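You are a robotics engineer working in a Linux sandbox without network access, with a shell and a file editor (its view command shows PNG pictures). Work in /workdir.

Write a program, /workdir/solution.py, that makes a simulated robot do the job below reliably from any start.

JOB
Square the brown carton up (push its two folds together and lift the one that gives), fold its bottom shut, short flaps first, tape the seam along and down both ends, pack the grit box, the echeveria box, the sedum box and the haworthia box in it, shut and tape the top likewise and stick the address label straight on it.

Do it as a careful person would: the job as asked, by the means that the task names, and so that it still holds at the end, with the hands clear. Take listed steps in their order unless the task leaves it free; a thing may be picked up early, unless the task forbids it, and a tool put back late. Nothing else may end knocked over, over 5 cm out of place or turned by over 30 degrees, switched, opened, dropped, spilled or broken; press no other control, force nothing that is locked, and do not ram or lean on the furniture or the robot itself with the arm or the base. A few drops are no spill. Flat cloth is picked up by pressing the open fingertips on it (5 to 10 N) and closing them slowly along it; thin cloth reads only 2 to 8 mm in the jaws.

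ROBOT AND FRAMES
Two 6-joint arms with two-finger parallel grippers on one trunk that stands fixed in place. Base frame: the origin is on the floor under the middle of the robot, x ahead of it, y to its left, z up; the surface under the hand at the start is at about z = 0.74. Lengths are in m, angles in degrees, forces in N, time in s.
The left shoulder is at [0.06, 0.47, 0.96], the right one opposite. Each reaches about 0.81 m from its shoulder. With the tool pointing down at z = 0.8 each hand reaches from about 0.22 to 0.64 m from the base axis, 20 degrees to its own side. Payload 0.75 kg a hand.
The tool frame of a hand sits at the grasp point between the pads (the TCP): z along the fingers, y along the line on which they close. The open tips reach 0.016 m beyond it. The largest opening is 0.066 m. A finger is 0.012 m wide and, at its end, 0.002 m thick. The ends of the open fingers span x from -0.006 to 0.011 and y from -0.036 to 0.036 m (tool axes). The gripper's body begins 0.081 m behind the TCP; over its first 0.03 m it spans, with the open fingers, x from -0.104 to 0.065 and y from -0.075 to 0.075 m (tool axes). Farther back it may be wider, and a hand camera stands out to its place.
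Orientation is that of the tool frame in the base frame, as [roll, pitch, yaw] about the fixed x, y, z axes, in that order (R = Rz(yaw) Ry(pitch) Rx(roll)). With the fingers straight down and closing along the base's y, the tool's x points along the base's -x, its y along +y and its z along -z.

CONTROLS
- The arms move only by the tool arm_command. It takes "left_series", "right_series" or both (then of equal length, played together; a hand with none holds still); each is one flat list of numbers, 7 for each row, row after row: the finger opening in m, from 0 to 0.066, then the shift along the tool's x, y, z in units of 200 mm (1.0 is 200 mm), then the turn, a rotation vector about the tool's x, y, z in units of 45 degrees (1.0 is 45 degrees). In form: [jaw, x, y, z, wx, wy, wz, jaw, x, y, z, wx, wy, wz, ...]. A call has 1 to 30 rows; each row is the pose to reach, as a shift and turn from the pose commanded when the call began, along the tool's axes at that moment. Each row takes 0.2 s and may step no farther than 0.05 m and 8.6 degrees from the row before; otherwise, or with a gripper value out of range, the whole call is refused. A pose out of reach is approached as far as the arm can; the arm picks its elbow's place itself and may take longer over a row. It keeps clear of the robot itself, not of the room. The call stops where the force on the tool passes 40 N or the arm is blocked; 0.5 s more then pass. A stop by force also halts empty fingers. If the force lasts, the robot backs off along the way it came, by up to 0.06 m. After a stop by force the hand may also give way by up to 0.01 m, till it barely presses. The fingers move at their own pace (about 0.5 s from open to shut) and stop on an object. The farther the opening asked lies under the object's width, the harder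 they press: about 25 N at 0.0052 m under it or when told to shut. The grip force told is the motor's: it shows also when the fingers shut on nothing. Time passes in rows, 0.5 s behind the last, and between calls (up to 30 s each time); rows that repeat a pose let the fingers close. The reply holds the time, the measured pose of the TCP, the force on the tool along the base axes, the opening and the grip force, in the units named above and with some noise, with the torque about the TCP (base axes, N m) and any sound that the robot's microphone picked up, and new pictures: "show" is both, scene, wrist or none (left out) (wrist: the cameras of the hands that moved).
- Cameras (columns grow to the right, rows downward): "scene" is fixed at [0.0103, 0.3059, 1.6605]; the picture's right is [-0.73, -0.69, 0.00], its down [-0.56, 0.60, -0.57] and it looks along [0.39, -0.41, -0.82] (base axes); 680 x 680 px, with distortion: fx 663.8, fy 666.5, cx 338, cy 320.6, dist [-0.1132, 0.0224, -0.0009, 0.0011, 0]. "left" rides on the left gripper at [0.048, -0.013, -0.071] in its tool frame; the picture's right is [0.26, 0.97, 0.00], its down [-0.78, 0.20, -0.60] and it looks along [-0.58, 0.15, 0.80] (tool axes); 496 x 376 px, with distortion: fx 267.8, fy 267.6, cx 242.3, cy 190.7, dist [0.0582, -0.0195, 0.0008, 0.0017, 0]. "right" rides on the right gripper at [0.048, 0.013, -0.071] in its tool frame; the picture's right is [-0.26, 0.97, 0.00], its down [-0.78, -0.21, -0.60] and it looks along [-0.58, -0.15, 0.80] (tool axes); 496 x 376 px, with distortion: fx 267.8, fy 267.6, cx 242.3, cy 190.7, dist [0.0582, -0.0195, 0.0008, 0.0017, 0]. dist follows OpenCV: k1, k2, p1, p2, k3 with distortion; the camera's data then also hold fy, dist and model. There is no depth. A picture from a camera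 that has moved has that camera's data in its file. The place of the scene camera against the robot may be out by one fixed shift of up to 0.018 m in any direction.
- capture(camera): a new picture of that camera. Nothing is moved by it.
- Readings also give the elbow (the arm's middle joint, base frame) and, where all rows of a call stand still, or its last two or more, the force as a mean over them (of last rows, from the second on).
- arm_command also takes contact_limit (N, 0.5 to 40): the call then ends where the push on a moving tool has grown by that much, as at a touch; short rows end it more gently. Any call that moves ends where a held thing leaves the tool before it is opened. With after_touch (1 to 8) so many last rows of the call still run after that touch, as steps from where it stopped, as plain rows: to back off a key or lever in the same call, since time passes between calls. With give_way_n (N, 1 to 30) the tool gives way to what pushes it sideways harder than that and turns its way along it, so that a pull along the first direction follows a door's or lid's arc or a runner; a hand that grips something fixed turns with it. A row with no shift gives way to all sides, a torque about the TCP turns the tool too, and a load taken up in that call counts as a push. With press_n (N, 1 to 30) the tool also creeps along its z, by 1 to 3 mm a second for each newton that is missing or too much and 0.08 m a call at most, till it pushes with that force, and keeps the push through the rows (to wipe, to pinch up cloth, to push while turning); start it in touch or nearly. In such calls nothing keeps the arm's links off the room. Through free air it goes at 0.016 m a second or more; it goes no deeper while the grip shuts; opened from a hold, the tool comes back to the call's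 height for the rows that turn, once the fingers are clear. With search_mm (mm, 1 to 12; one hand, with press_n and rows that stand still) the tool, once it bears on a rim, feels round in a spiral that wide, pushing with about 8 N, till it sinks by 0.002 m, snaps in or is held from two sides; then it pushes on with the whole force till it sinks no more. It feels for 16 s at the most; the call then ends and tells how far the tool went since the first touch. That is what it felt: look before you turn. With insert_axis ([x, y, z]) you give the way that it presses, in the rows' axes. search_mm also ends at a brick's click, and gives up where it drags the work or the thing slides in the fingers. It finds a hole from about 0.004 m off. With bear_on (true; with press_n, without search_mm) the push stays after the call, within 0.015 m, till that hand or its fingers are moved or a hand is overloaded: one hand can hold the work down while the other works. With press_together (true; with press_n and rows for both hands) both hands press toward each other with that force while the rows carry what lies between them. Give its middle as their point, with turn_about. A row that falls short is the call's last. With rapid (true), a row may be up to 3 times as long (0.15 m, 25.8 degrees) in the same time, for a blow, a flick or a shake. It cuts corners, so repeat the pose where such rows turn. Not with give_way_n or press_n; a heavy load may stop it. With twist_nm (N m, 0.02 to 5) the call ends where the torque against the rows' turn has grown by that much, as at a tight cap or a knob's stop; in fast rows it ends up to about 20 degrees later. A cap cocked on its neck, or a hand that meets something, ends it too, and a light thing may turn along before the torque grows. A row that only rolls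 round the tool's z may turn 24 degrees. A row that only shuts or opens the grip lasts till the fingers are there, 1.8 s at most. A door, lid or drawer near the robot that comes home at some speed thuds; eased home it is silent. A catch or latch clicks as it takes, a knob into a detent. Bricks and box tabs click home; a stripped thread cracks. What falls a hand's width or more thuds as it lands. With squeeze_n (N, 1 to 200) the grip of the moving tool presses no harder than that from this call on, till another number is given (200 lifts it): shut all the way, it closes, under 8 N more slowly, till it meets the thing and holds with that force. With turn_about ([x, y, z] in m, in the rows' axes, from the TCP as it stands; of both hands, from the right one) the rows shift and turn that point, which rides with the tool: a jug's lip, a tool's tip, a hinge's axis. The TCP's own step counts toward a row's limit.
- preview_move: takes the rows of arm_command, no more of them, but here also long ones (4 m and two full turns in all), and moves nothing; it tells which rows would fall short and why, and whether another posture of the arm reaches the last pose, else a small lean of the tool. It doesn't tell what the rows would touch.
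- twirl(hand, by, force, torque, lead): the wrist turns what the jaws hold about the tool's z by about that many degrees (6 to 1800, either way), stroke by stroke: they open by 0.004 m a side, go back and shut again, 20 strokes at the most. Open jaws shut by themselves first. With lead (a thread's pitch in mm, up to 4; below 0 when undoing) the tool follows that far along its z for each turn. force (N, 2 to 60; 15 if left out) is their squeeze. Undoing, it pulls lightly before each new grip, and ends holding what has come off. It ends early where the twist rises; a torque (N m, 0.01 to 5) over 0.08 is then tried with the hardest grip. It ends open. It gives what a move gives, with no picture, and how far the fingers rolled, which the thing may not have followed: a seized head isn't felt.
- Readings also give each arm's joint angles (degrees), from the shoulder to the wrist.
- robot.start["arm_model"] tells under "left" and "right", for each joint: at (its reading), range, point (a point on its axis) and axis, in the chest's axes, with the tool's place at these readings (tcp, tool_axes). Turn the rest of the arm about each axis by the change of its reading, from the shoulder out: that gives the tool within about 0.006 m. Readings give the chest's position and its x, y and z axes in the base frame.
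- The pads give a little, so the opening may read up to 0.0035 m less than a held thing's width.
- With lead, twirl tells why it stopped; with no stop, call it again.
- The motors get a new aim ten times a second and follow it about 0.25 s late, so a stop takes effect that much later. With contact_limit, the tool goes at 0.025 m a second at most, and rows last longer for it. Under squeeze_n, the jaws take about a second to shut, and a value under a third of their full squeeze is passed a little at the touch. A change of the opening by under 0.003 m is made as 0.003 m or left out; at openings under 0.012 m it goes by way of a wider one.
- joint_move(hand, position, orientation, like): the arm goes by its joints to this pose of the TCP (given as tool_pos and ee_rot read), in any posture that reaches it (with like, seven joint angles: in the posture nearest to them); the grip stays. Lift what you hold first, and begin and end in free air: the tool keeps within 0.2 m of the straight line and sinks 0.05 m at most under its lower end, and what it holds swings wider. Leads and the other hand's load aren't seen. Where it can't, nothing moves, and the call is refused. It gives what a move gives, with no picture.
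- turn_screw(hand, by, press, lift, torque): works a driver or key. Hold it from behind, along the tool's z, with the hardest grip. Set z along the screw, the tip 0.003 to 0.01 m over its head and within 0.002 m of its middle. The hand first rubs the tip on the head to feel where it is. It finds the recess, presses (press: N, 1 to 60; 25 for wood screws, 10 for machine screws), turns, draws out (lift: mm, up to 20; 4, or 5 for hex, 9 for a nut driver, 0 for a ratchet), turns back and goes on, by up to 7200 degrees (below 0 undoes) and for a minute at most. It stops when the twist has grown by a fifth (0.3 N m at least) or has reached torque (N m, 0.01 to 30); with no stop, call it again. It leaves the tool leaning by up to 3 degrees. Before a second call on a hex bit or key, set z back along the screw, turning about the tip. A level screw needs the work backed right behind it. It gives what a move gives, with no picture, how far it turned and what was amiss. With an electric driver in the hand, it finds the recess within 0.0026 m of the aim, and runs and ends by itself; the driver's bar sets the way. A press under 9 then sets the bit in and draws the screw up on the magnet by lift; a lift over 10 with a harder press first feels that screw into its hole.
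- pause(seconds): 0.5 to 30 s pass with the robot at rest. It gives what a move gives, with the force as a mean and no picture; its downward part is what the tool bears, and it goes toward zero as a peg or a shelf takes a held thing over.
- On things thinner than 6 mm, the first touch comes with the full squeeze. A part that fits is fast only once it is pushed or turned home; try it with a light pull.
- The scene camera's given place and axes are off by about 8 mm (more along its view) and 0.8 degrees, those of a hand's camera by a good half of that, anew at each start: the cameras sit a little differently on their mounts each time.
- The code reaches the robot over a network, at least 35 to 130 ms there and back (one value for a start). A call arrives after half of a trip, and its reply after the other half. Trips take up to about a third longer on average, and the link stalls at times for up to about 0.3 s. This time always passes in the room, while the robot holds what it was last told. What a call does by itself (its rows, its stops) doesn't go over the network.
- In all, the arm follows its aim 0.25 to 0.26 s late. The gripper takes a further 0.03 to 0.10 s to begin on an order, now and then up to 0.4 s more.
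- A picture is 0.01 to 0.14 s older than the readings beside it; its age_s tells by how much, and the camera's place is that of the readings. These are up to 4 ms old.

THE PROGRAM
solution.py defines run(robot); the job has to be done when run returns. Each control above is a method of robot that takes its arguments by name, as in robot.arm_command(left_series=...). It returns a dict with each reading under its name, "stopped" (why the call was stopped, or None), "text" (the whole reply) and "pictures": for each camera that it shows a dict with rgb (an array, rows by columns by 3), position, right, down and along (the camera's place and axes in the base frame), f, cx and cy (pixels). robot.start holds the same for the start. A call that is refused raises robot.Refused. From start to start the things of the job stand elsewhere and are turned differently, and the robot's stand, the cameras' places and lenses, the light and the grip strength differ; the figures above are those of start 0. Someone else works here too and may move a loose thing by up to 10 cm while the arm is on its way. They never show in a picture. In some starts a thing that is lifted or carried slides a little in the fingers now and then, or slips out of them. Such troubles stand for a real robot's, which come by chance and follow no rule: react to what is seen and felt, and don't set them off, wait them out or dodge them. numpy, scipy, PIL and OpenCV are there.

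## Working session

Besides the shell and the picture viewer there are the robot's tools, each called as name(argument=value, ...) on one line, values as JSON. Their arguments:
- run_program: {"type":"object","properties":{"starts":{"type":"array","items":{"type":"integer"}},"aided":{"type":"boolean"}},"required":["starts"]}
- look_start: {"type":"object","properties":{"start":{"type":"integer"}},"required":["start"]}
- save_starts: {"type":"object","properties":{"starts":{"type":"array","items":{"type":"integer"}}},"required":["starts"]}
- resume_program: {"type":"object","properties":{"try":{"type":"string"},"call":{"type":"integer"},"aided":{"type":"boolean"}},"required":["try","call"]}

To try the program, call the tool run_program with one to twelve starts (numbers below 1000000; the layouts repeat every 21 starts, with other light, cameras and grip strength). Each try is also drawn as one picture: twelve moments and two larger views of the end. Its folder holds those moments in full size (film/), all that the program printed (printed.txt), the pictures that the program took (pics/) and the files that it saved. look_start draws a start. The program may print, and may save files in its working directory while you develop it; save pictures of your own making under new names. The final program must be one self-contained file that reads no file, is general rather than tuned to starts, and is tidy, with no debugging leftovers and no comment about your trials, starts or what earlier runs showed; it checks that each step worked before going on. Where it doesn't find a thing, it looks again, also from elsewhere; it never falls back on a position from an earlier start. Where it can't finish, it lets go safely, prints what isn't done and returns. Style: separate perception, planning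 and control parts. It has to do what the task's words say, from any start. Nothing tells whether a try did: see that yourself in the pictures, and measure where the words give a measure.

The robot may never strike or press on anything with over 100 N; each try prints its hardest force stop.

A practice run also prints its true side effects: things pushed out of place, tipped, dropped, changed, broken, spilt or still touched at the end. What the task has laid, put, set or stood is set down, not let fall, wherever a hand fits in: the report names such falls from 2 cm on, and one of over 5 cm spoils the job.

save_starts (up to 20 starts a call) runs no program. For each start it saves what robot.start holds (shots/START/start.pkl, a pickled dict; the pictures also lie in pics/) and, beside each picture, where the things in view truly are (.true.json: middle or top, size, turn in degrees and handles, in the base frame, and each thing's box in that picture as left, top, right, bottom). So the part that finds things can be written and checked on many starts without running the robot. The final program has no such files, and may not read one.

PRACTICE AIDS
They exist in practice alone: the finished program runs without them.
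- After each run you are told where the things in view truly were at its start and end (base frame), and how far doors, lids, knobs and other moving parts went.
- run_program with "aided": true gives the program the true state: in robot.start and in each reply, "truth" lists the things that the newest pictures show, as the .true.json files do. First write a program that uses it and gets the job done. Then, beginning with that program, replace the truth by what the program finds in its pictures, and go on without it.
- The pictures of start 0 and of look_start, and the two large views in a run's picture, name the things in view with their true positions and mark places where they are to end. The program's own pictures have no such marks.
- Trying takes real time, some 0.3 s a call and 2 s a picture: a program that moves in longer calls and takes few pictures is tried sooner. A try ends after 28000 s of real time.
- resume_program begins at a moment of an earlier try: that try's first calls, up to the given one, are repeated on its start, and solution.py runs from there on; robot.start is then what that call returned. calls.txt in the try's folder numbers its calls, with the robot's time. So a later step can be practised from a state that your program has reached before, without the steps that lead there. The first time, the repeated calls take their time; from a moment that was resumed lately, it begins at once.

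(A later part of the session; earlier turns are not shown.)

```bash
cd /workdir; grep -n "def homing_ways" -A70 src/3b_plans.py
```

```text
337:def homing_ways(gun, home):
338-    """Ways to slide a lying gun by its handle to its home, or failing that part of the way there."""
339-    shift = vec(*(home.centre - gun.centre)[:2], wrap(home.yaw - gun.yaw))
340-    for part, lean, roll in itertools.product((1, 0.5), (48, 30, 10, -10), (180, 0)):
341-        stations = (standing_at(pose_of(gun) + part * t * shift, GUN) for t in np.linspace(0, 1, 5))
342-        slide = [Goal(at.at(-0.06, *GUN_GRIP[1:]), aim(at.yaw, lean, roll), 0.045) for at in stations]
343-        yield [slide[0].shifted(0.06 * UP), *slide, slide[-1].shifted(0.06 * UP)]
344-
345-
346-def gun_goal(held, rim, x, z, pitch, push=(0, 0)):
347-    """The goal that puts the held gun's roller at x and z from the rim's middle. A positive
348-    pitch leans the handle to the left end. The gun rocks in the fingers as on a spring."""
349-    axes = rim.R @ ry(-pitch) @ frame(vec(0, -1, 0), vec(1, 0, 0))
350-    push = rim.way(push[0], 0, push[1])
351-    torque = -(np.cross(GUN_CENTRE - GUN_GRIP, GUN_WEIGHT * axes[2])
352-               + np.cross(ROLLER - GUN_GRIP, push @ axes))
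353-    rocked = held.R @ rz(GUN_GIVE * torque[2])
354-    R = axes @ rocked.T
355-    return Goal(rim.at(x, 0, z) - R @ (held.at(*GUN_GRIP) + rocked @ (ROLLER - GUN_GRIP)), R, 0.0, push)
356-
357-
358-def gun_way(held, rim, *stations):
359-    """Goals through stations of (x, z, pitch, push along x, push along z)."""
360-    stations = np.array([station + (0,) * (5 - len(station)) for station in stations], float)
361-    rows = [stations[0]]
362-    for a, b in zip(stations, stations[1:]):
363-        rows += list(np.linspace(a, b, 2 + int(abs(b[2] - a[2]) / 7))[1:])
364-    return [gun_goal(held, rim, *row[:3], row[3:]) for row in rows]
365-
366-
367-WALL, TOP = 0.1255, 0.0155
368-TAPING = {
369-    "bring": [(0.16, 0.05, 0), (0.19, 0.02, -8), (0.16, -0.05, -45)],
370-    "start": [(WALL, -0.05, -45), (WALL, -0.047, -45, -6)],
371-    "climb": [(WALL, -0.04, -45, -6, 1), (WALL, 0, -40, -6, 1), (WALL, 0.033, -24, -4, 1),
372-              (0.098, 0.038, -10), (0.093, 0.034, 10), (0.093, TOP, 15), (0.091, TOP, 15, 0, -6)],
373-    "first half": [(0.091, TOP, 15, 0, -6), (0.083, TOP, 15, -1.5, -6), (0.02, TOP, 5, -1.5, -6)],
374-    "second half": [(0.02, TOP, 5, -1.5, -6), (-0.095, TOP, 45, -1.5, -6), (-0.14, TOP, 55, -1.5, -4),
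375-                    (-0.141, -0.01, 58), (-WALL, -0.017, 58), (-WALL, -0.021, 58, 6)],
376-    "descend": [(-WALL, -0.017, 58, 7), (-WALL, -0.052, 58, 8, -1), (-WALL, -0.052, 58, 8)],
377-    "cut": [(-WALL, -0.052, 58, 6), (-WALL, -0.052, 40, 4), (-WALL - 0.003, -0.05, 30, 4)],
378-    "cut deeper": [(-WALL - 0.003, -0.05, 30, 4), (-WALL - 0.008, -0.052, 18, 5)],
379-    "leave": [(-0.16, -0.04, 30), (-0.165, 0.05, 30), (-0.15, 0.11, 30), (-0.05, 0.09, 10)]}
380-
381-
382-def taping_ways(rim):
383-    return dict(right=gun_way(gripped_gun(), rim, *sum(TAPING.values(), [])))
384-
385-
386-def shifting_way(hand, pose, place, room):
387-    """The shut fingers on an end wall, sliding the carton to its place against the other hand."""
388-    def way(twist, lean, roll):
389-        def at(pose, away=0.0):
390-            carton = standing_at(pose, vec(LENGTH, WIDTH, HEIGHT))
391-            return touch_goal(carton.at(END[hand] * (LENGTH / 2 + CARD + away), 0, 0.005),
392-                              carton.way(END[hand], 0, 0),
393-                              aim(carton.yaw + 90 + 90 * END[hand] + twist, lean, roll), 0 if away else 6)
394-
395-        return [at(pose, 0.03).shifted(0.05 * UP), at(pose, 0.012), at(pose), at(place),
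396-                at(place, 0.012), at(place, 0.03).shifted(0.05 * UP)]
397-
398-    return max((way(*how) for how in itertools.product((0, -30, 30), (55, 45), (0, 180))),
399-               key=lambda way: merit(hand, way, room))
400-
401-
402-def end_viewpoint(rim, room):
403-    """A pose from which the right hand sees the right end wall; None if there is none."""
404-    goals = (viewpoint(rim.at(LENGTH / 2, 0, -0.03), rim.yaw + turn, dip, distance, 24)
405-             for dip in (40, 52) for turn in (145, 130) for distance in (0.3, 0.24))
406-    return next((goal for goal in goals if merit("right", [goal], room) >= 1), None)
407-
```

```bash
cd /workdir; ls runs/104_start110 runs/104_start110/film; cat runs/104_start110/printed.txt; tail -30 runs/104_start110/calls.txt | cut -c1-220; ls runs/104_start110/pics | tail -20
```

```text
runs/104_start110:
calls.txt
film
film.png
pics
printed.txt
solution.py

runs/104_start110/film:
00_0s.png
01_63s.png
02_107s.png
03_262s.png
04_409s.png
05_537s.png
06_663s.png
07_890s.png
08_1006s.png
09_1156s.png
10_1200s.png
11_1289s.png
Could not shut and tape the top: a move was stopped: stopped in row 13 (right hand): the held thing left the tool; the commanded pose is now the measured one.
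While backing out, the tape gun has left the hand.
The job is done.
850 1262.9 s joint_move
851 1264.0 s joint_move
852 1265.2 s joint_move
853 1266.4 s joint_move
854 1267.4 s pause
855 1267.5 s capture
856 1268.8 s joint_move
857 1270.0 s joint_move
858 1271.1 s pause
859 1271.1 s capture
860 1272.6 s joint_move
861 1273.7 s pause
862 1273.7 s capture
863 1274.9 s joint_move
864 1276.1 s joint_move
865 1277.3 s joint_move
866 1278.5 s joint_move
867 1279.5 s pause
868 1279.5 s capture
869 1280.7 s joint_move
870 1281.8 s pause
871 1281.8 s capture
872 1283.0 s joint_move
873 1284.1 s joint_move
874 1285.1 s pause
875 1285.2 s capture
876 1286.3 s joint_move
877 1287.4 s joint_move
878 1288.5 s pause
879 1288.5 s capture
882_scene.json
882_scene.png
886_right.json
886_right.png
887_scene.json
887_scene.png
894_right.json
894_right.png
898_right.json
898_right.png
901_right.json
901_right.png
907_left.json
907_left.png
910_left.json
910_left.png
914_left.json
914_left.png
918_scene.json
918_scene.png
```

```bash
cd /workdir; sed -n 560,660p src/5_job.py; sed -n 726,860p src/5_job.py
```

```text
            raise Failure("the carton has not turned over")

    def spread_flaps(self):
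        self.centre_carton(spreading_ways)
        arms, ways = self.arms, spreading_ways(self.rim)
        self.begin(**ways)
        arms.move(**{hand: ways[hand][1] for hand in HANDS}, speed=0.08)
        arms.lead(6, **{hand: ways[hand][2:-2] for hand in HANDS})
        arms.pause(5)
        arms.move(**{hand: ways[hand][-2:] for hand in HANDS}, speed=0.06)
        self.scene.carton = replace(self.carton, flaps=SPREAD_FLAPS)
        self.see_carton()
        check(is_near(self.carton.pose, pose_of(WORK_PLACE), 0.045, 15), "the carton has slid round")
        check(self.carton.flaps[FAR] < -13 and self.carton.flaps[NEAR] < -25, "a long flap still stands up")


class SealingSteps(CartonSteps):
    """Taping and labelling."""
    held_gun = None         # in the tool's axes
    gun_home = None
    flaws = ()              # what has come out badly and cannot be made good

    def take_gun(self):
        arms = self.arms
        for _ in range(4):
            if self.approach("gun", right=gun_lift(gun_grip(self.things["gun"]))[::-1]):
                up = gun_lift(gun_grip(self.things["gun"]))
                arms.move(right=up[::-1], speed=0.08)
                arms.grip("right", 0.0, rows=5)
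                if self.holds("right", 0.022):
                    break
                self.let_go("right", *up[1:], jaw=0.045)
                self.search("gun")
        else:
            raise Failure("the fingers do not get hold of the tape gun")
        self.gun_home = self.gun_home or self.things["gun"]
        self.hold_gun(gripped_gun())
        arms.end_trail("right")
        arms.move(right=[replace(goal, jaw=0.0) for goal in up], speed=0.04)

    def hold_gun(self, held):
        self.held_gun = held
        outline = np.vstack([block.lattice(0.07) for block in gun_blocks(held)])
        self.arms.load["right"] = Load(GUN_WEIGHT, held.at(*GUN_CENTRE), held.at(*ROLLER), outline)

    def check_gun(self):
        if not self.holds("right", 0.022):
            self.held_gun, self.arms.load["right"] = None, Load()
            raise Failure("the tape gun has left the hand")

    def see_held_gun(self):
        """Hold the gun up beside the carton and see how it sits in the fingers."""
        self.check_gun()
        self.arms.glide("right", gun_goal(self.held_gun, self.rim, *TAPING["bring"][0]), self.blocks("gun"))
        self.check_gun()
        views = [self.arms.view(name) for name in ("left", "scene")]
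        held, sureness = find_held_gun(views, self.arms.pose("right"), gripped_gun())
        if sureness > 1:
            self.hold_gun(held)

    def roll(self, lane, stretch, speed=0.04):
        self.arms.move(right=gun_way(self.held_gun, lane, *TAPING[stretch]), speed=speed, spin=20)
        self.check_gun()

    def roll_and_feel(self, lane, stretch):
        """Roll, and return the lane as it lies by the face that the roller has come to press on."""
        self.roll(lane, stretch)
        goal, moved = self.arms.goal("right"), 0.0
        along = unit(goal.push)
        for _ in range(3):
            step = np.clip(moved - self.arms.lag("right") @ along, -0.015, 0.02) - moved
            if abs(step) < 0.002:
                break
            moved += step
            self.arms.move(right=replace(goal, p=goal.p + moved * along), speed=0.03)
        self.check_roller()
        return replace(lane, centre=lane.centre + moved * along)

    def put_gun_back(self):
        if self.held_gun is None:
            return
        self.check_gun()
        arms, up = self.arms, gun_lift(replace(gun_grip(self.gun_home), jaw=0.0))
        for goal in (gun_goal(self.held_gun, self.rim, *TAPING["bring"][0]), up[-1]):
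            arms.glide("right", goal, self.blocks("gun"))
        arms.move(right=up[:0:-1], speed=0.06)
        arms.lower("right", up[0].shifted(0.002 * UP))
        self.check_gun()
        self.let_go("right", *up[1:], jaw=0.045)
        self.things["gun"], self.gun_home, self.held_gun = self.gun_home, None, None

    def fetch_gun(self):
        """Tip a gun that has left the hand back onto its plate, and slide it home."""
        if self.gun_home is None:
            return
        arms = self.arms
        for last in (False, False, False, True):
            self.search("gun")
            gun, room = self.things["gun"], Room(self.blocks("gun"))
            ways = homing_ways(gun, self.gun_home) if lies_flat(gun) else tipping_ways(gun, self.scene.table)
            way = next((way for way in ways if merit("right", way, room) > 0.3), None)
        if where := self.bare_stretch():
            check(self.carton.taped > 2, f"the tape does not run {where}")
            self.flaws += (f"run the tape {where}",)

    def take_label(self):
        """Peel the label off; returns the ways to go on by."""
        arms, room = self.arms, Room(self.blocks("label", "feeder", "carton"))
        self.park("right")
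        self.search("label")
        self.park("right")
        ways = max((label_ways(self.things["label"], self.rim, roll, twist)
                    for twist in (0, -10, -20, -30, -40) for roll in (-90, 90)),
                   key=lambda ways: min(merit("left", sum(ways.values(), []), room), 0.5))
        self.reach("left", sum(ways.values(), []))
        arms.move(left=ways["enter"], speed=0.06)
        arms.grip("left", 0.0, rows=5)
        arms.move(left=ways["peel"], speed=0.04)
        return ways

    def stick_label(self):
        self.centre_carton()
        arms, ways, rim = self.arms, self.take_label(), self.rim
        arms.move(left=ways["bring"], speed=0.08)
        arms.move(left=ways["lay"], speed=0.03)
        self.reach("right", [label_press(rim, 0.03, 0.03, rise=0.06), label_press(rim, -0.04, 0.03)])
        arms.move(right=[label_press(rim, 0.03, 0.03, rise=0.01), label_press(rim, 0.03, 0.03)], speed=0.05)
        arms.move(left=ways["leave"], speed=0.03)
        arms.end_trail("left")
        arms.move(right=[label_press(rim, x, 0.03, rise=rise) for x, rise in
                         ((0.03, 0.012), (0, 0.012), (0, 0), (0, 0.012), (-0.038, 0.012), (-0.038, 0),
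                          (-0.038, 0.06))], speed=0.05)
        views, rim = self.see_carton(), self.rim
        label, sureness = find_label(views, poses_round(rim.at(0, LABEL_SIDE, 0), 0.04, 0.005,
                                                        rim.yaw - 90 + np.arange(-30, 31, 5)),
                                     rim.centre[2] + CARD - TABLE)
        check(sureness > 1, "the label is not on the carton")
        if abs(wrap(label.yaw - rim.yaw, 180)) < 80:
            self.flaws += ("set the label straight",)


class Job(SealingSteps):
    """The steps in their order, each tried again where it fails."""

    def steps(self):
        return [("find the things", self.survey),
                ("square the carton up", self.square),
                ("stand it bottom up", self.stand),
                ("fold the short bottom flaps", self.fold_short_flaps),
                ("shut and tape the bottom", self.seal),
                ("see the tape gun home", self.fetch_gun),
                ("turn the carton over", self.turn_over),
                ("spread the top flaps", self.spread_flaps),
                *((f"pack the {name} box", partial(self.pack, name)) for name in BOX_SIZES),
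                ("see where the carton stands", self.see_carton),
                ("fold the short top flaps", self.fold_short_flaps),
                ("shut and tape the top", self.seal),
                ("stick the label on", self.stick_label),
                ("see the tape gun home", self.fetch_gun),
                ("take the hands away", self.park)]

    def withdraw(self):
        """Back out of whatever the hands are at, and put back what they hold."""
        for action in (self.arms.retrace, self.put_box_back, self.put_gun_back, self.park):
            try:
                action()
            except Exception as failure:
                print(f"While backing out, {failure}.")

    def review(self):
        """See how things stand after a failure, with empty hands."""
        self.put_box_back()
        self.put_gun_back()
        if self.carton:
            stood = Carton("bottom up", pose_of(WORK_PLACE), self.carton.skew)
            self.see_carton(*[stood] * (self.carton.stance == "lying"))
        elif "flat" in self.things:
            self.search("flat")

    def attempt(self, what, step, tries=6):
        """A thing that slips out of the fingers uses up only half a try."""
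        spent = 0
        while spent < tries:
            self.arms.trail.clear()
            try:
                if spent:
                    self.review()
                step()
                return True
            except Exception as failure:
                print(f"Could not {what}: {failure}.")
                spent += 0.5 if "left the tool" in str(failure) else 1
                self.withdraw()
        return False


def run(robot):
    job = Job(robot)
    steps = job.steps()
    while steps and job.attempt(*steps[0]):
        del steps[0]
    undone = [*job.flaws, *(what for what, _ in steps)]
    print("Not done: " + "; ".join(undone) + "." if undone else "The job is done.")
```

View /workdir/runs/104_start110/film.png

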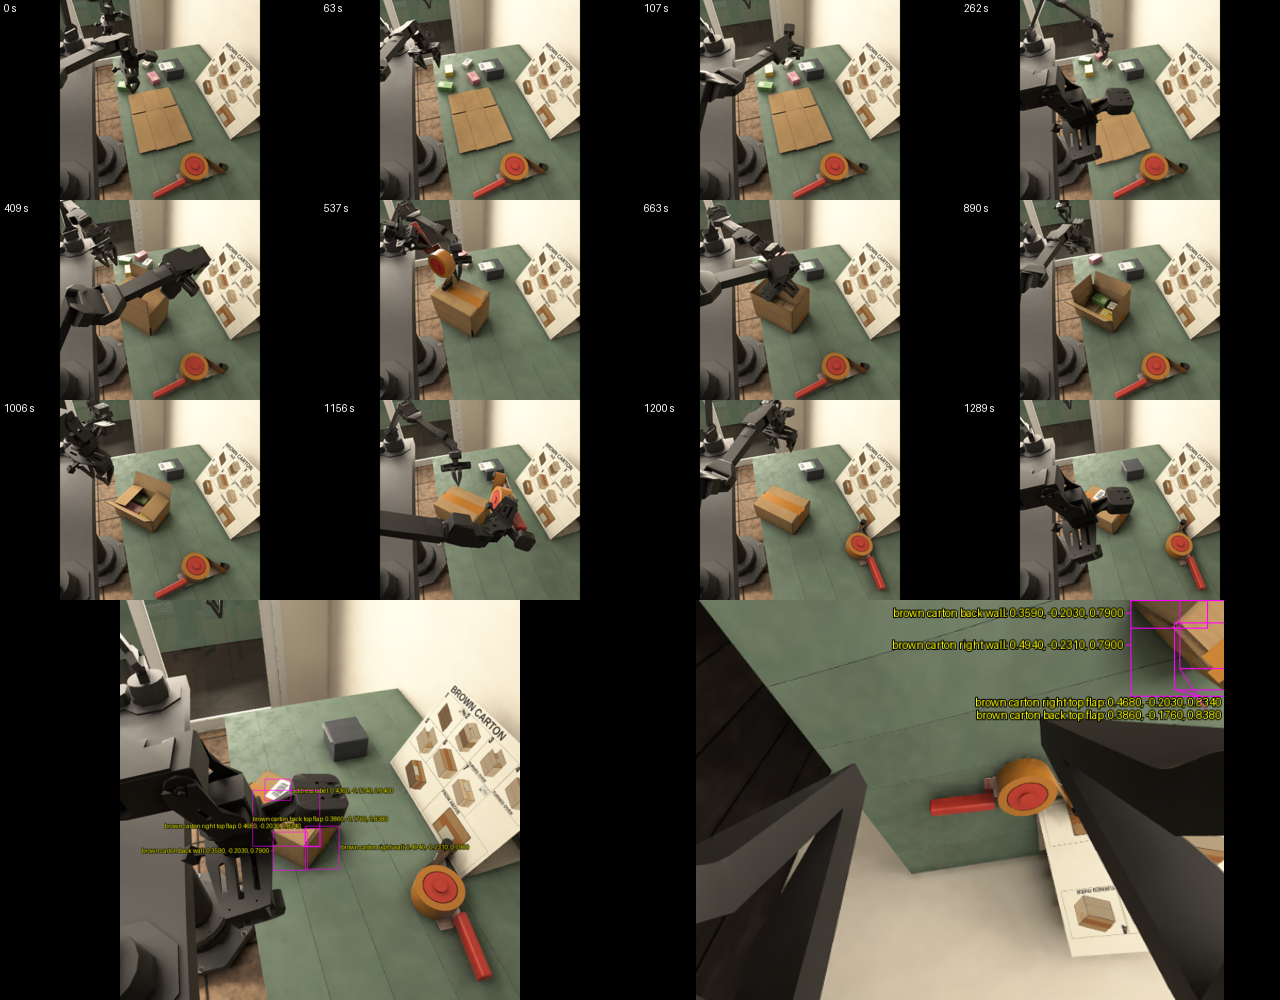

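```bash
cd /workdir; sed -n 735,880p runs/104_start110/calls.txt | awk '{printf "%s:%s:%s  ", $1,$2,$4} END {print ""}'; sed -n 310,345p src/3b_plans.py; cat dev/harness.py; cat tmp/e_flow.py
```

```text
735:1067.6:capture  736:1067.7:capture  737:1068.1:capture  738:1069.5:arm_command  739:1071.0:joint_move  740:1072.4:joint_move  741:1073.9:joint_move  742:1075.3:joint_move  743:1076.4:pause  744:1076.4:capture  745:1079.1:arm_command  746:1081.0:arm_command  747:1084.8:arm_command  748:1089.2:arm_command  749:1093.4:arm_command  750:1094.4:pause  751:1094.5:capture  752:1094.5:capture  753:1099.1:arm_command  754:1101.3:arm_command  755:1102.2:arm_command  756:1107.6:arm_command  757:1112.8:arm_command  758:1114.9:arm_command  759:1119.5:arm_command  760:1125.9:arm_command  761:1132.1:arm_command  762:1133.2:arm_command  763:1135.8:arm_command  764:1139.3:arm_command  765:1144.1:arm_command  766:1145.9:arm_command  767:1151.5:arm_command  768:1156.3:arm_command  769:1159.4:arm_command  770:1161.0:arm_command  771:1161.7:joint_move  772:1162.9:joint_move  773:1163.9:joint_move  774:1165.0:joint_move  775:1166.0:joint_move  776:1167.9:joint_move  777:1169.8:joint_move  778:1171.1:arm_command  779:1172.3:joint_move  780:1173.5:joint_move  781:1174.7:joint_move  782:1175.7:pause  783:1175.8:capture  784:1177.1:arm_command  785:1178.8:joint_move  786:1179.8:pause  787:1179.9:capture  788:1180.0:capture  789:1181.5:joint_move  790:1182.6:pause  791:1182.6:capture  792:1183.4:joint_move  793:1184.5:pause  794:1184.5:capture  795:1184.6:capture  796:1186.5:joint_move  797:1187.7:joint_move  798:1188.9:joint_move  799:1189.9:pause  800:1190.0:capture  801:1191.4:joint_move  802:1192.8:joint_move  803:1194.1:joint_move  804:1195.1:pause  805:1195.2:capture  806:1196.5:joint_move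  807:1197.7:joint_move  808:1198.9:joint_move  809:1199.9:pause  810:1200.0:capture  811:1200.0:capture  812:1201.6:joint_move  813:1202.8:joint_move  814:1204.0:joint_move  815:1205.2:arm_command  816:1207.0:joint_move  817:1208.5:joint_move  818:1209.9:joint_move  819:1210.8:joint_move  820:1213.0:arm_command  821:1214.9:arm_command  822:1219.1:arm_command  823:1222.8:arm_command  824:1226.4:arm_command  825:1227.6:arm_command  826:1228.8:joint_move  827:1230.0:joint_move  828:1231.2:joint_move  829:1233.1:arm_command  830:1237.5:arm_command  831:1242.5:arm_command  832:1243.8:arm_command  833:1245.7:joint_move  834:1247.3:joint_move  835:1248.8:joint_move  836:1249.9:pause  837:1249.9:capture  838:1251.3:arm_command  839:1252.7:joint_move  840:1254.1:joint_move  841:1255.2:pause  842:1255.2:capture  843:1255.3:capture  844:1257.5:joint_move  845:1258.7:joint_move  846:1259.8:pause  847:1259.8:capture  848:1259.9:capture  849:1261.7:joint_move  850:1262.9:joint_move  851:1264.0:joint_move  852:1265.2:joint_move  853:1266.4:joint_move  854:1267.4:pause  855:1267.5:capture  856:1268.8:joint_move  857:1270.0:joint_move  858:1271.1:pause  859:1271.1:capture  860:1272.6:joint_move  861:1273.7:pause  862:1273.7:capture  863:1274.9:joint_move  864:1276.1:joint_move  865:1277.3:joint_move  866:1278.5:joint_move  867:1279.5:pause  868:1279.5:capture  869:1280.7:joint_move  870:1281.8:pause  871:1281.8:capture  872:1283.0:joint_move  873:1284.1:joint_move  874:1285.1:pause  875:1285.2:capture  876:1286.3:joint_move  877:1287.4:joint_move  878:1288.5:pause  879:1288.5:capture  

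def gun_lift(grip):
    """The way from a grip on the lying gun up over it.
    The grip is turned a little where the wrist could not take it."""
    def posture(turn, rise=0.0):
        q = inverse("right", grip.p + rise * UP, rz(turn) @ grip.R)
        if q is None:
            raise Failure("the tape gun is out of reach")
        return q

    turn = max((0, 3, -3, 6, -6), key=lambda turn: min(joint_margin(posture(turn)), 8,
                                                       posture(turn, 0.015)[4]))
    low, raised = posture(turn), posture(turn, 0.015)
    return joint_way("right", [low, raised, raised - 10 * SHOULDER_LIFT], grip.jaw)


def tipping_ways(gun, table):
    """Ways for the shut fingers to press on the roll of a gun that stands on edge, and to draw it
    over onto its plate. There are none where it would fall off the table."""
    top = gun.at(*GUN_ROLL.mean(0)) + 0.054 * UP
    if table.distance(top + gun.way(0, 0, -0.16) - 0.2 * UP) < 0:
        for turn, lean in itertools.product((0, -45, 45), (0, 15, 30)):
            R = aim(heading(top - SHOULDER["right"]) + turn, lean)
            yield [touch_goal(top + gun.way(0, 0, away) + rise * UP, UP, R, force) for away, rise, force
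                   in ((0, 0.06, 0), (0, 0.008, 0), (0, 0, 6), (-0.07, -0.008, 6), (-0.07, 0.06, 0))]


def homing_ways(gun, home):
    """Ways to slide a lying gun by its handle to its home, or failing that part of the way there."""
    shift = vec(*(home.centre - gun.centre)[:2], wrap(home.yaw - gun.yaw))
    for part, lean, roll in itertools.product((1, 0.5), (48, 30, 10, -10), (180, 0)):
        stations = (standing_at(pose_of(gun) + part * t * shift, GUN) for t in np.linspace(0, 1, 5))
        slide = [Goal(at.at(-0.06, *GUN_GRIP[1:]), aim(at.yaw, lean, roll), 0.045) for at in stations]
        yield [slide[0].shifted(0.06 * UP), *slide, slide[-1].shifted(0.06 * UP)]


import pickle as _pk, types as _ty, time as _time, sys as _sys, traceback as _tb
np.set_printoptions(precision=4, suppress=True, linewidth=170)
_G = globals()
class _P(_pk.Pickler):
    def persistent_id(s, o):
        if o is DEV.robot: return 'robot'
        if isinstance(o, type) and _G.get(o.__name__) is o and o.__module__ == Goal.__module__: return 'cls:' + o.__name__
class _U(_pk.Unpickler):
    def persistent_load(s, k): return DEV.robot if k == 'robot' else _G[k[4:]]
DEV = _ty.SimpleNamespace(robot=None, n=0, truth={}, root=None, mem={}, views=[], stage='', dry=False, watch=True, depth=0, file=None)
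def log(*a):
    if DEV.dry: return
    if DEV.file is None: DEV.file = open('log.txt', 'w', buffering=1)
    DEV.file.write(' '.join(map(str, (DEV.n,) + a)) + '\n')
def dev_save():
    if DEV.dry: return
    with open('st.pkl', 'ab') as f:
        import io; b = io.BytesIO(); _P(b).dump((DEV.root, DEV.truth, DEV.mem)); _pk.dump((DEV.n, b.getvalue()), f)
def dev_load(robot, run, n):
    import glob, io
    DEV.robot = robot; DEV.n = n
    with open('/workdir/runs/%sst.pkl' % run if run.endswith('/') else glob.glob('/workdir/runs/%s*/st.pkl' % run)[0], 'rb') as f:
        while True:
            k, b = _pk.load(f)
            if k == n: break
    DEV.root, DEV.truth, DEV.mem = _U(io.BytesIO(b)).load()
    c = DEV.root.arms.calibration
    if not hasattr(c, 'casts'): c.casts = dict(left=vec(-0.1, 0.12), right=vec(0, 0.05), scene=vec(-0.02, 0.08))
    a = DEV.root.arms
    if not hasattr(a, 'trail'): a.trail, a.heard = [], ''; DEV.root.__class__ = Job
    return DEV.root
def dev_new(robot):
    DEV.robot = robot; dev_note(robot.start); j = DEV.root = JOB(robot)
    for k in ('pictures', 'truth'): j.arms.reading.pop(k, None)
    return j
def dev_note(r):
    for t in r.get('truth') or []:
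        k = t['name'].replace('brown carton ', ''); old = DEV.truth.get(k)
        if old and 'centre' in t and 'now' not in t and 'centre' in old and norm(vec(*t['centre']) - old['centre']) > 0.012 and DEV.root is not None:
            d = min(norm(DEV.root.arms.pose(h).p - old['centre']) for h in HANDS)
            if k != 'red tape gun' or 'gun' in DEV.root.things: log('   MOVED', k, old['centre'], old.get('yaw'), '->', t['centre'], t.get('yaw'), 'tilt', t.get('tilt'), 'since', old['n'], 'hand %.2f' % d)
        DEV.truth[k] = dict(t, n=DEV.n)
_call, _view, _move, _lead = Arms.call, Arms.view, Arms.move, Arms.lead
def _dev_call(self, name, **kw):
    if DEV.root is not None: dev_save()
    try: r = _call(self, name, **kw)
    except Exception as e: log('   REFUSED', name, str(e)[:200]); raise
    DEV.n += 1; dev_note(r); self.reading.pop('pictures', None); self.reading.pop('truth', None); DEV.last = r
    odd = {k: x for k, x in r.items() if k not in ('text', 'truth', 'pictures', 'time', 'taken') and x is not None and not k.startswith(('left_', 'right_', 'chest', 'left joints', 'right joints', 'stops so', 'stopped in'))}
    if odd: log('   ODD', name, str(odd)[:200])
    return r
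def _dev_view(self, name, tag='', quick=False):
    settled = self.settled
    if quick: self.settled = True
    v = _view(self, name); picture = DEV.last['pictures'][name]
    if quick: self.settled = settled
    DEV.views.append(dict(n=DEV.n, stage=DEV.stage, tag=tag or _sys._getframe(1).f_code.co_name.replace('view_from', _sys._getframe(2).f_code.co_name), quick=quick, name=name, told=v.told, K=v.K, dist=picture['dist'], read={h: self.read_joints(h) for h in HANDS}, jaw={h: self.opening(h) for h in HANDS}, truth=dict(DEV.truth), sum=int(np.asarray(picture['rgb']).astype(np.int64).sum())))
    return v
def tube():
    t = DEV.truth; L, R_ = vec(*t['left wall']['centre']), vec(*t['right wall']['centre'])
    X = unit(R_ - L); Z = -vec(*t['left wall']['axis']); Z = unit(Z - X * (Z @ X))
    return (L + R_) / 2, np.column_stack([X, np.cross(Z, X), Z])
def flaps(which=''):
    return ' '.join('%s=%d%s' % (''.join(w[0] for w in k.split()), round(t['now']), '' if DEV.n - t.get('n', 0) < 4 else '?') for k, t in sorted(DEV.truth.items()) if 'now' in t and (which in k or k == 'left wall'))
def mm(v): return '[%s]' % ' '.join('%d' % round(1000 * x) for x in v)
def true_text():
    try: c, K = tube()
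    except KeyError: return ''
    j = DEV.root; top = j.carton is not None and j.carton.stance == 'upright'
    return '| %s %.0f Z%s %s' % (mm(c), heading(K[:, 0]), '[%.1f %.1f %.1f]' % tuple(K[:, 2]), flaps('top' if top else 'bottom'))
def true_gun(a):
    g = DEV.truth['red tape gun']; P = a.pose('right'); c, h = ((vec(*x) - P.p) @ P.R for x in (g['centre'], g['handles'][0]))
    u = unit(c - h); z = unit(np.cross(u, vec(0, -1, 0))); T = np.column_stack([u, np.cross(z, u), z]) @ rz(-10.3)
    return Block(c, T, GUN), DEV.n - g['n'] < 2
def tell(a, tag, hands):
    if DEV.dry: return
    if DEV.watch: a.view('scene', tag, True)
    log(tag, *['%s e%s F%s w%.0f' % (h[0].upper(), mm(a.pose(h).p - a.goal(h).p), mm(a.force(h) / 1000), 1000 * a.opening(h)) for h in hands], true_roller(a) if tag.startswith('roll') else true_text())
def _wrap(f):
    def g(self, *a, **k):
        fr = _sys._getframe(1); small = fr.f_code.co_name == 'grip' and fr.f_back.f_code.co_name == 'reach'
        while fr.f_code.co_name in ('grip', 'shift', 'perform'): fr = fr.f_back
        DEV.depth += 1
        try: return f(self, *a, **k)
        finally:
            DEV.depth -= 1
            if not DEV.depth and not small: tell(self, fr.f_code.co_name, [h for h in HANDS if h in k])
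    return g
Arms.call, Arms.view, Arms.move, Arms.lead = _dev_call, _dev_view, _wrap(_move), _wrap(_lead)
def _spy(name, text):
    f = _G[name]
    def g(*a, **k):
        t = _time.time(); r = f(*a, **k)
        if not DEV.dry: log('  ', name, text(r, *a), '%.1fs' % (_time.time() - t))
        return r
    _G[name] = g
def _pose(p): return '%s %.1f' % (mm(p[:2]), p[2])
_spy('find_carton', lambda r, *a: '%s skew %.0f flaps %s sure %.2f %s' % (_pose(r[0].pose), r[0].skew, np.round(r[0].flaps), r[1], true_text()))
def _gun_text(r, *a):
    s = 'roller %s was %s sure %.2f' % (mm(r[0].at(*ROLLER)), mm(a[2].at(*ROLLER)), r[1])
    if 'red tape gun' in DEV.truth: b, fresh = true_gun(DEV.root.arms); s += ' true %s %s' % (mm(b.at(*ROLLER)), fresh)
    return s
_spy('find_held_gun', _gun_text)
_spy('best_transfer', lambda r, *a: r and '%s %s to %s' % (r[0], r[1], _pose(pose_of(r[2]))))
_spy('best_drawing', lambda r, *a: r and '%s %s -> %s tool %s' % (r[0], _pose(pose_of(a[0])), _pose(pose_of(r[2])), np.round(r[1][0].R[:, 2], 2)))
_spy('find_gun', lambda r, *a: '%s up %.2f %.2f sure %.2f true %s' % (_pose(pose_of(r[0])), r[0].R[2, 2], r[0].R[2, 1], r[1], [DEV.truth.get('red tape gun', {}).get(k) for k in ('centre', 'yaw', 'tilt')]))
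_spy('squaring_place', lambda r, *a: r and '%s -> %s' % (_pose(pose_of(lower_wall(a[0]))), _pose(pose_of(lower_wall(r)))))
TRUE = dict({k: k + ' box' for k in BOX_SIZES}, gun='red tape gun', label='address label')
_search = Scene.search
def _dev_search(self, name, views, poses):
    b, s = _search(self, name, views, poses); t = DEV.truth.get(TRUE.get(name))
    e = 'err %s %.0f' % (mm(b.centre[:2] - t['centre'][:2]), wrap(b.yaw - t['yaw'], 180)) if t else ''
    log('   see', name, _sys._getframe(1).f_code.co_name, _sys._getframe(2).f_code.co_name, len(views), _pose(pose_of(b)), 'sure %.2f' % s, e)
    return b, s
Scene.search = _dev_search
def stage(j, name, *args):
    DEV.stage = name; log('==', name, 't=%.0f' % j.arms.reading['time']); return getattr(j, name)(*args)
def run(robot):
    t = _time.time()
    try: trial(robot)
    except Exception as e:
        if DEV.dry: raise
        log(_tb.format_exc()); print('FAILED in', DEV.stage, repr(e)[:150])
    finally:
        if DEV.root is not None:
            dev_save(); print('end at call', DEV.n, 'real %.0f s' % (_time.time() - t))
            if not DEV.dry: _pk.dump((DEV.root.arms.calibration.x, DEV.views), open('views.pkl', 'wb'))
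JOB = Job
_spy('tape_share', lambda r, *a: '%s end %s views %d' % (r, a[2:3], len(a[0])))
_spy('box_share', lambda r, *a: '%s %.2f' % (a[1], r))
_spy('find_label', lambda r, *a: '%s sure %.2f true %s' % (_pose(pose_of(r[0])), r[1], [DEV.truth.get('address label', {}).get(k) for k in ('centre', 'yaw')]))
def print(*a):
    import builtins
    if _sys.exc_info()[0] not in (None, Failure):
        if DEV.dry: raise
        log(_tb.format_exc())
    log('!!', *a); builtins.print(DEV.n, *a)
def flow(j, first=0, last=99):
    for k, (what, step) in list(enumerate(j.steps()))[first:last]:
        DEV.stage = what; DEV.mem['step'] = k; log('==', k, what, 't=%.0f' % j.arms.reading['time'])
        if not j.attempt(what, step, getattr(DEV, 'tries', 4)): print('GAVE UP at step', k); return
    print('ALL DONE')
def dev_resume(robot, *runs):
    """find the saved state that matches robot.start among these runs (prefixes)"""
    import glob, io
    DEV.robot = robot
    if DEV.dry: return dev_load(robot, *DRY)
    best = None
    for f in [f for r in runs for f in glob.glob('/workdir/runs/%s*/calls.txt' % r)]:
        for line in open(f):
            w = line.split()
            if len(w) > 2 and w[0].isdigit() and abs(float(w[1]) - robot.start['time']) < 2.5:
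                try: j = dev_load(robot, f.split('/')[-2] + '/', int(w[0]))
                except (EOFError, IndexError): continue
                d = sum(np.abs(np.array(j.arms.reading[h + '_joint angles']) - robot.start[h + '_joint angles']).max() for h in HANDS) + abs(j.arms.reading['time'] - robot.start['time'])
                if best is None or d <= best[0]: best = d, f.split('/')[-2] + '/', int(w[0])
    j = dev_load(robot, *best[1:]); log('resumed', best); return j
def true_roller(a):
    b, fresh = true_gun(a); P = a.pose('right'); c, K = tube(); rim = DEV.root.rim
    X = K[:, 0] * np.sign(K[:, 0] @ rim.R[:, 0]); R = rz(heading(X)); top = vec(c[0], c[1], rim.centre[2])
    return 'roller true %s%s est %s tool %s' % (mm((P.p + P.R @ b.at(*ROLLER) - top) @ R), '' if fresh else '?', mm((P.p + P.R @ DEV.root.held_gun.at(*ROLLER) - rim.centre) @ rim.R), mm(b.at(*ROLLER)))
def trial(robot):
    DEV.tries = 4
    flow(dev_new(robot))
```

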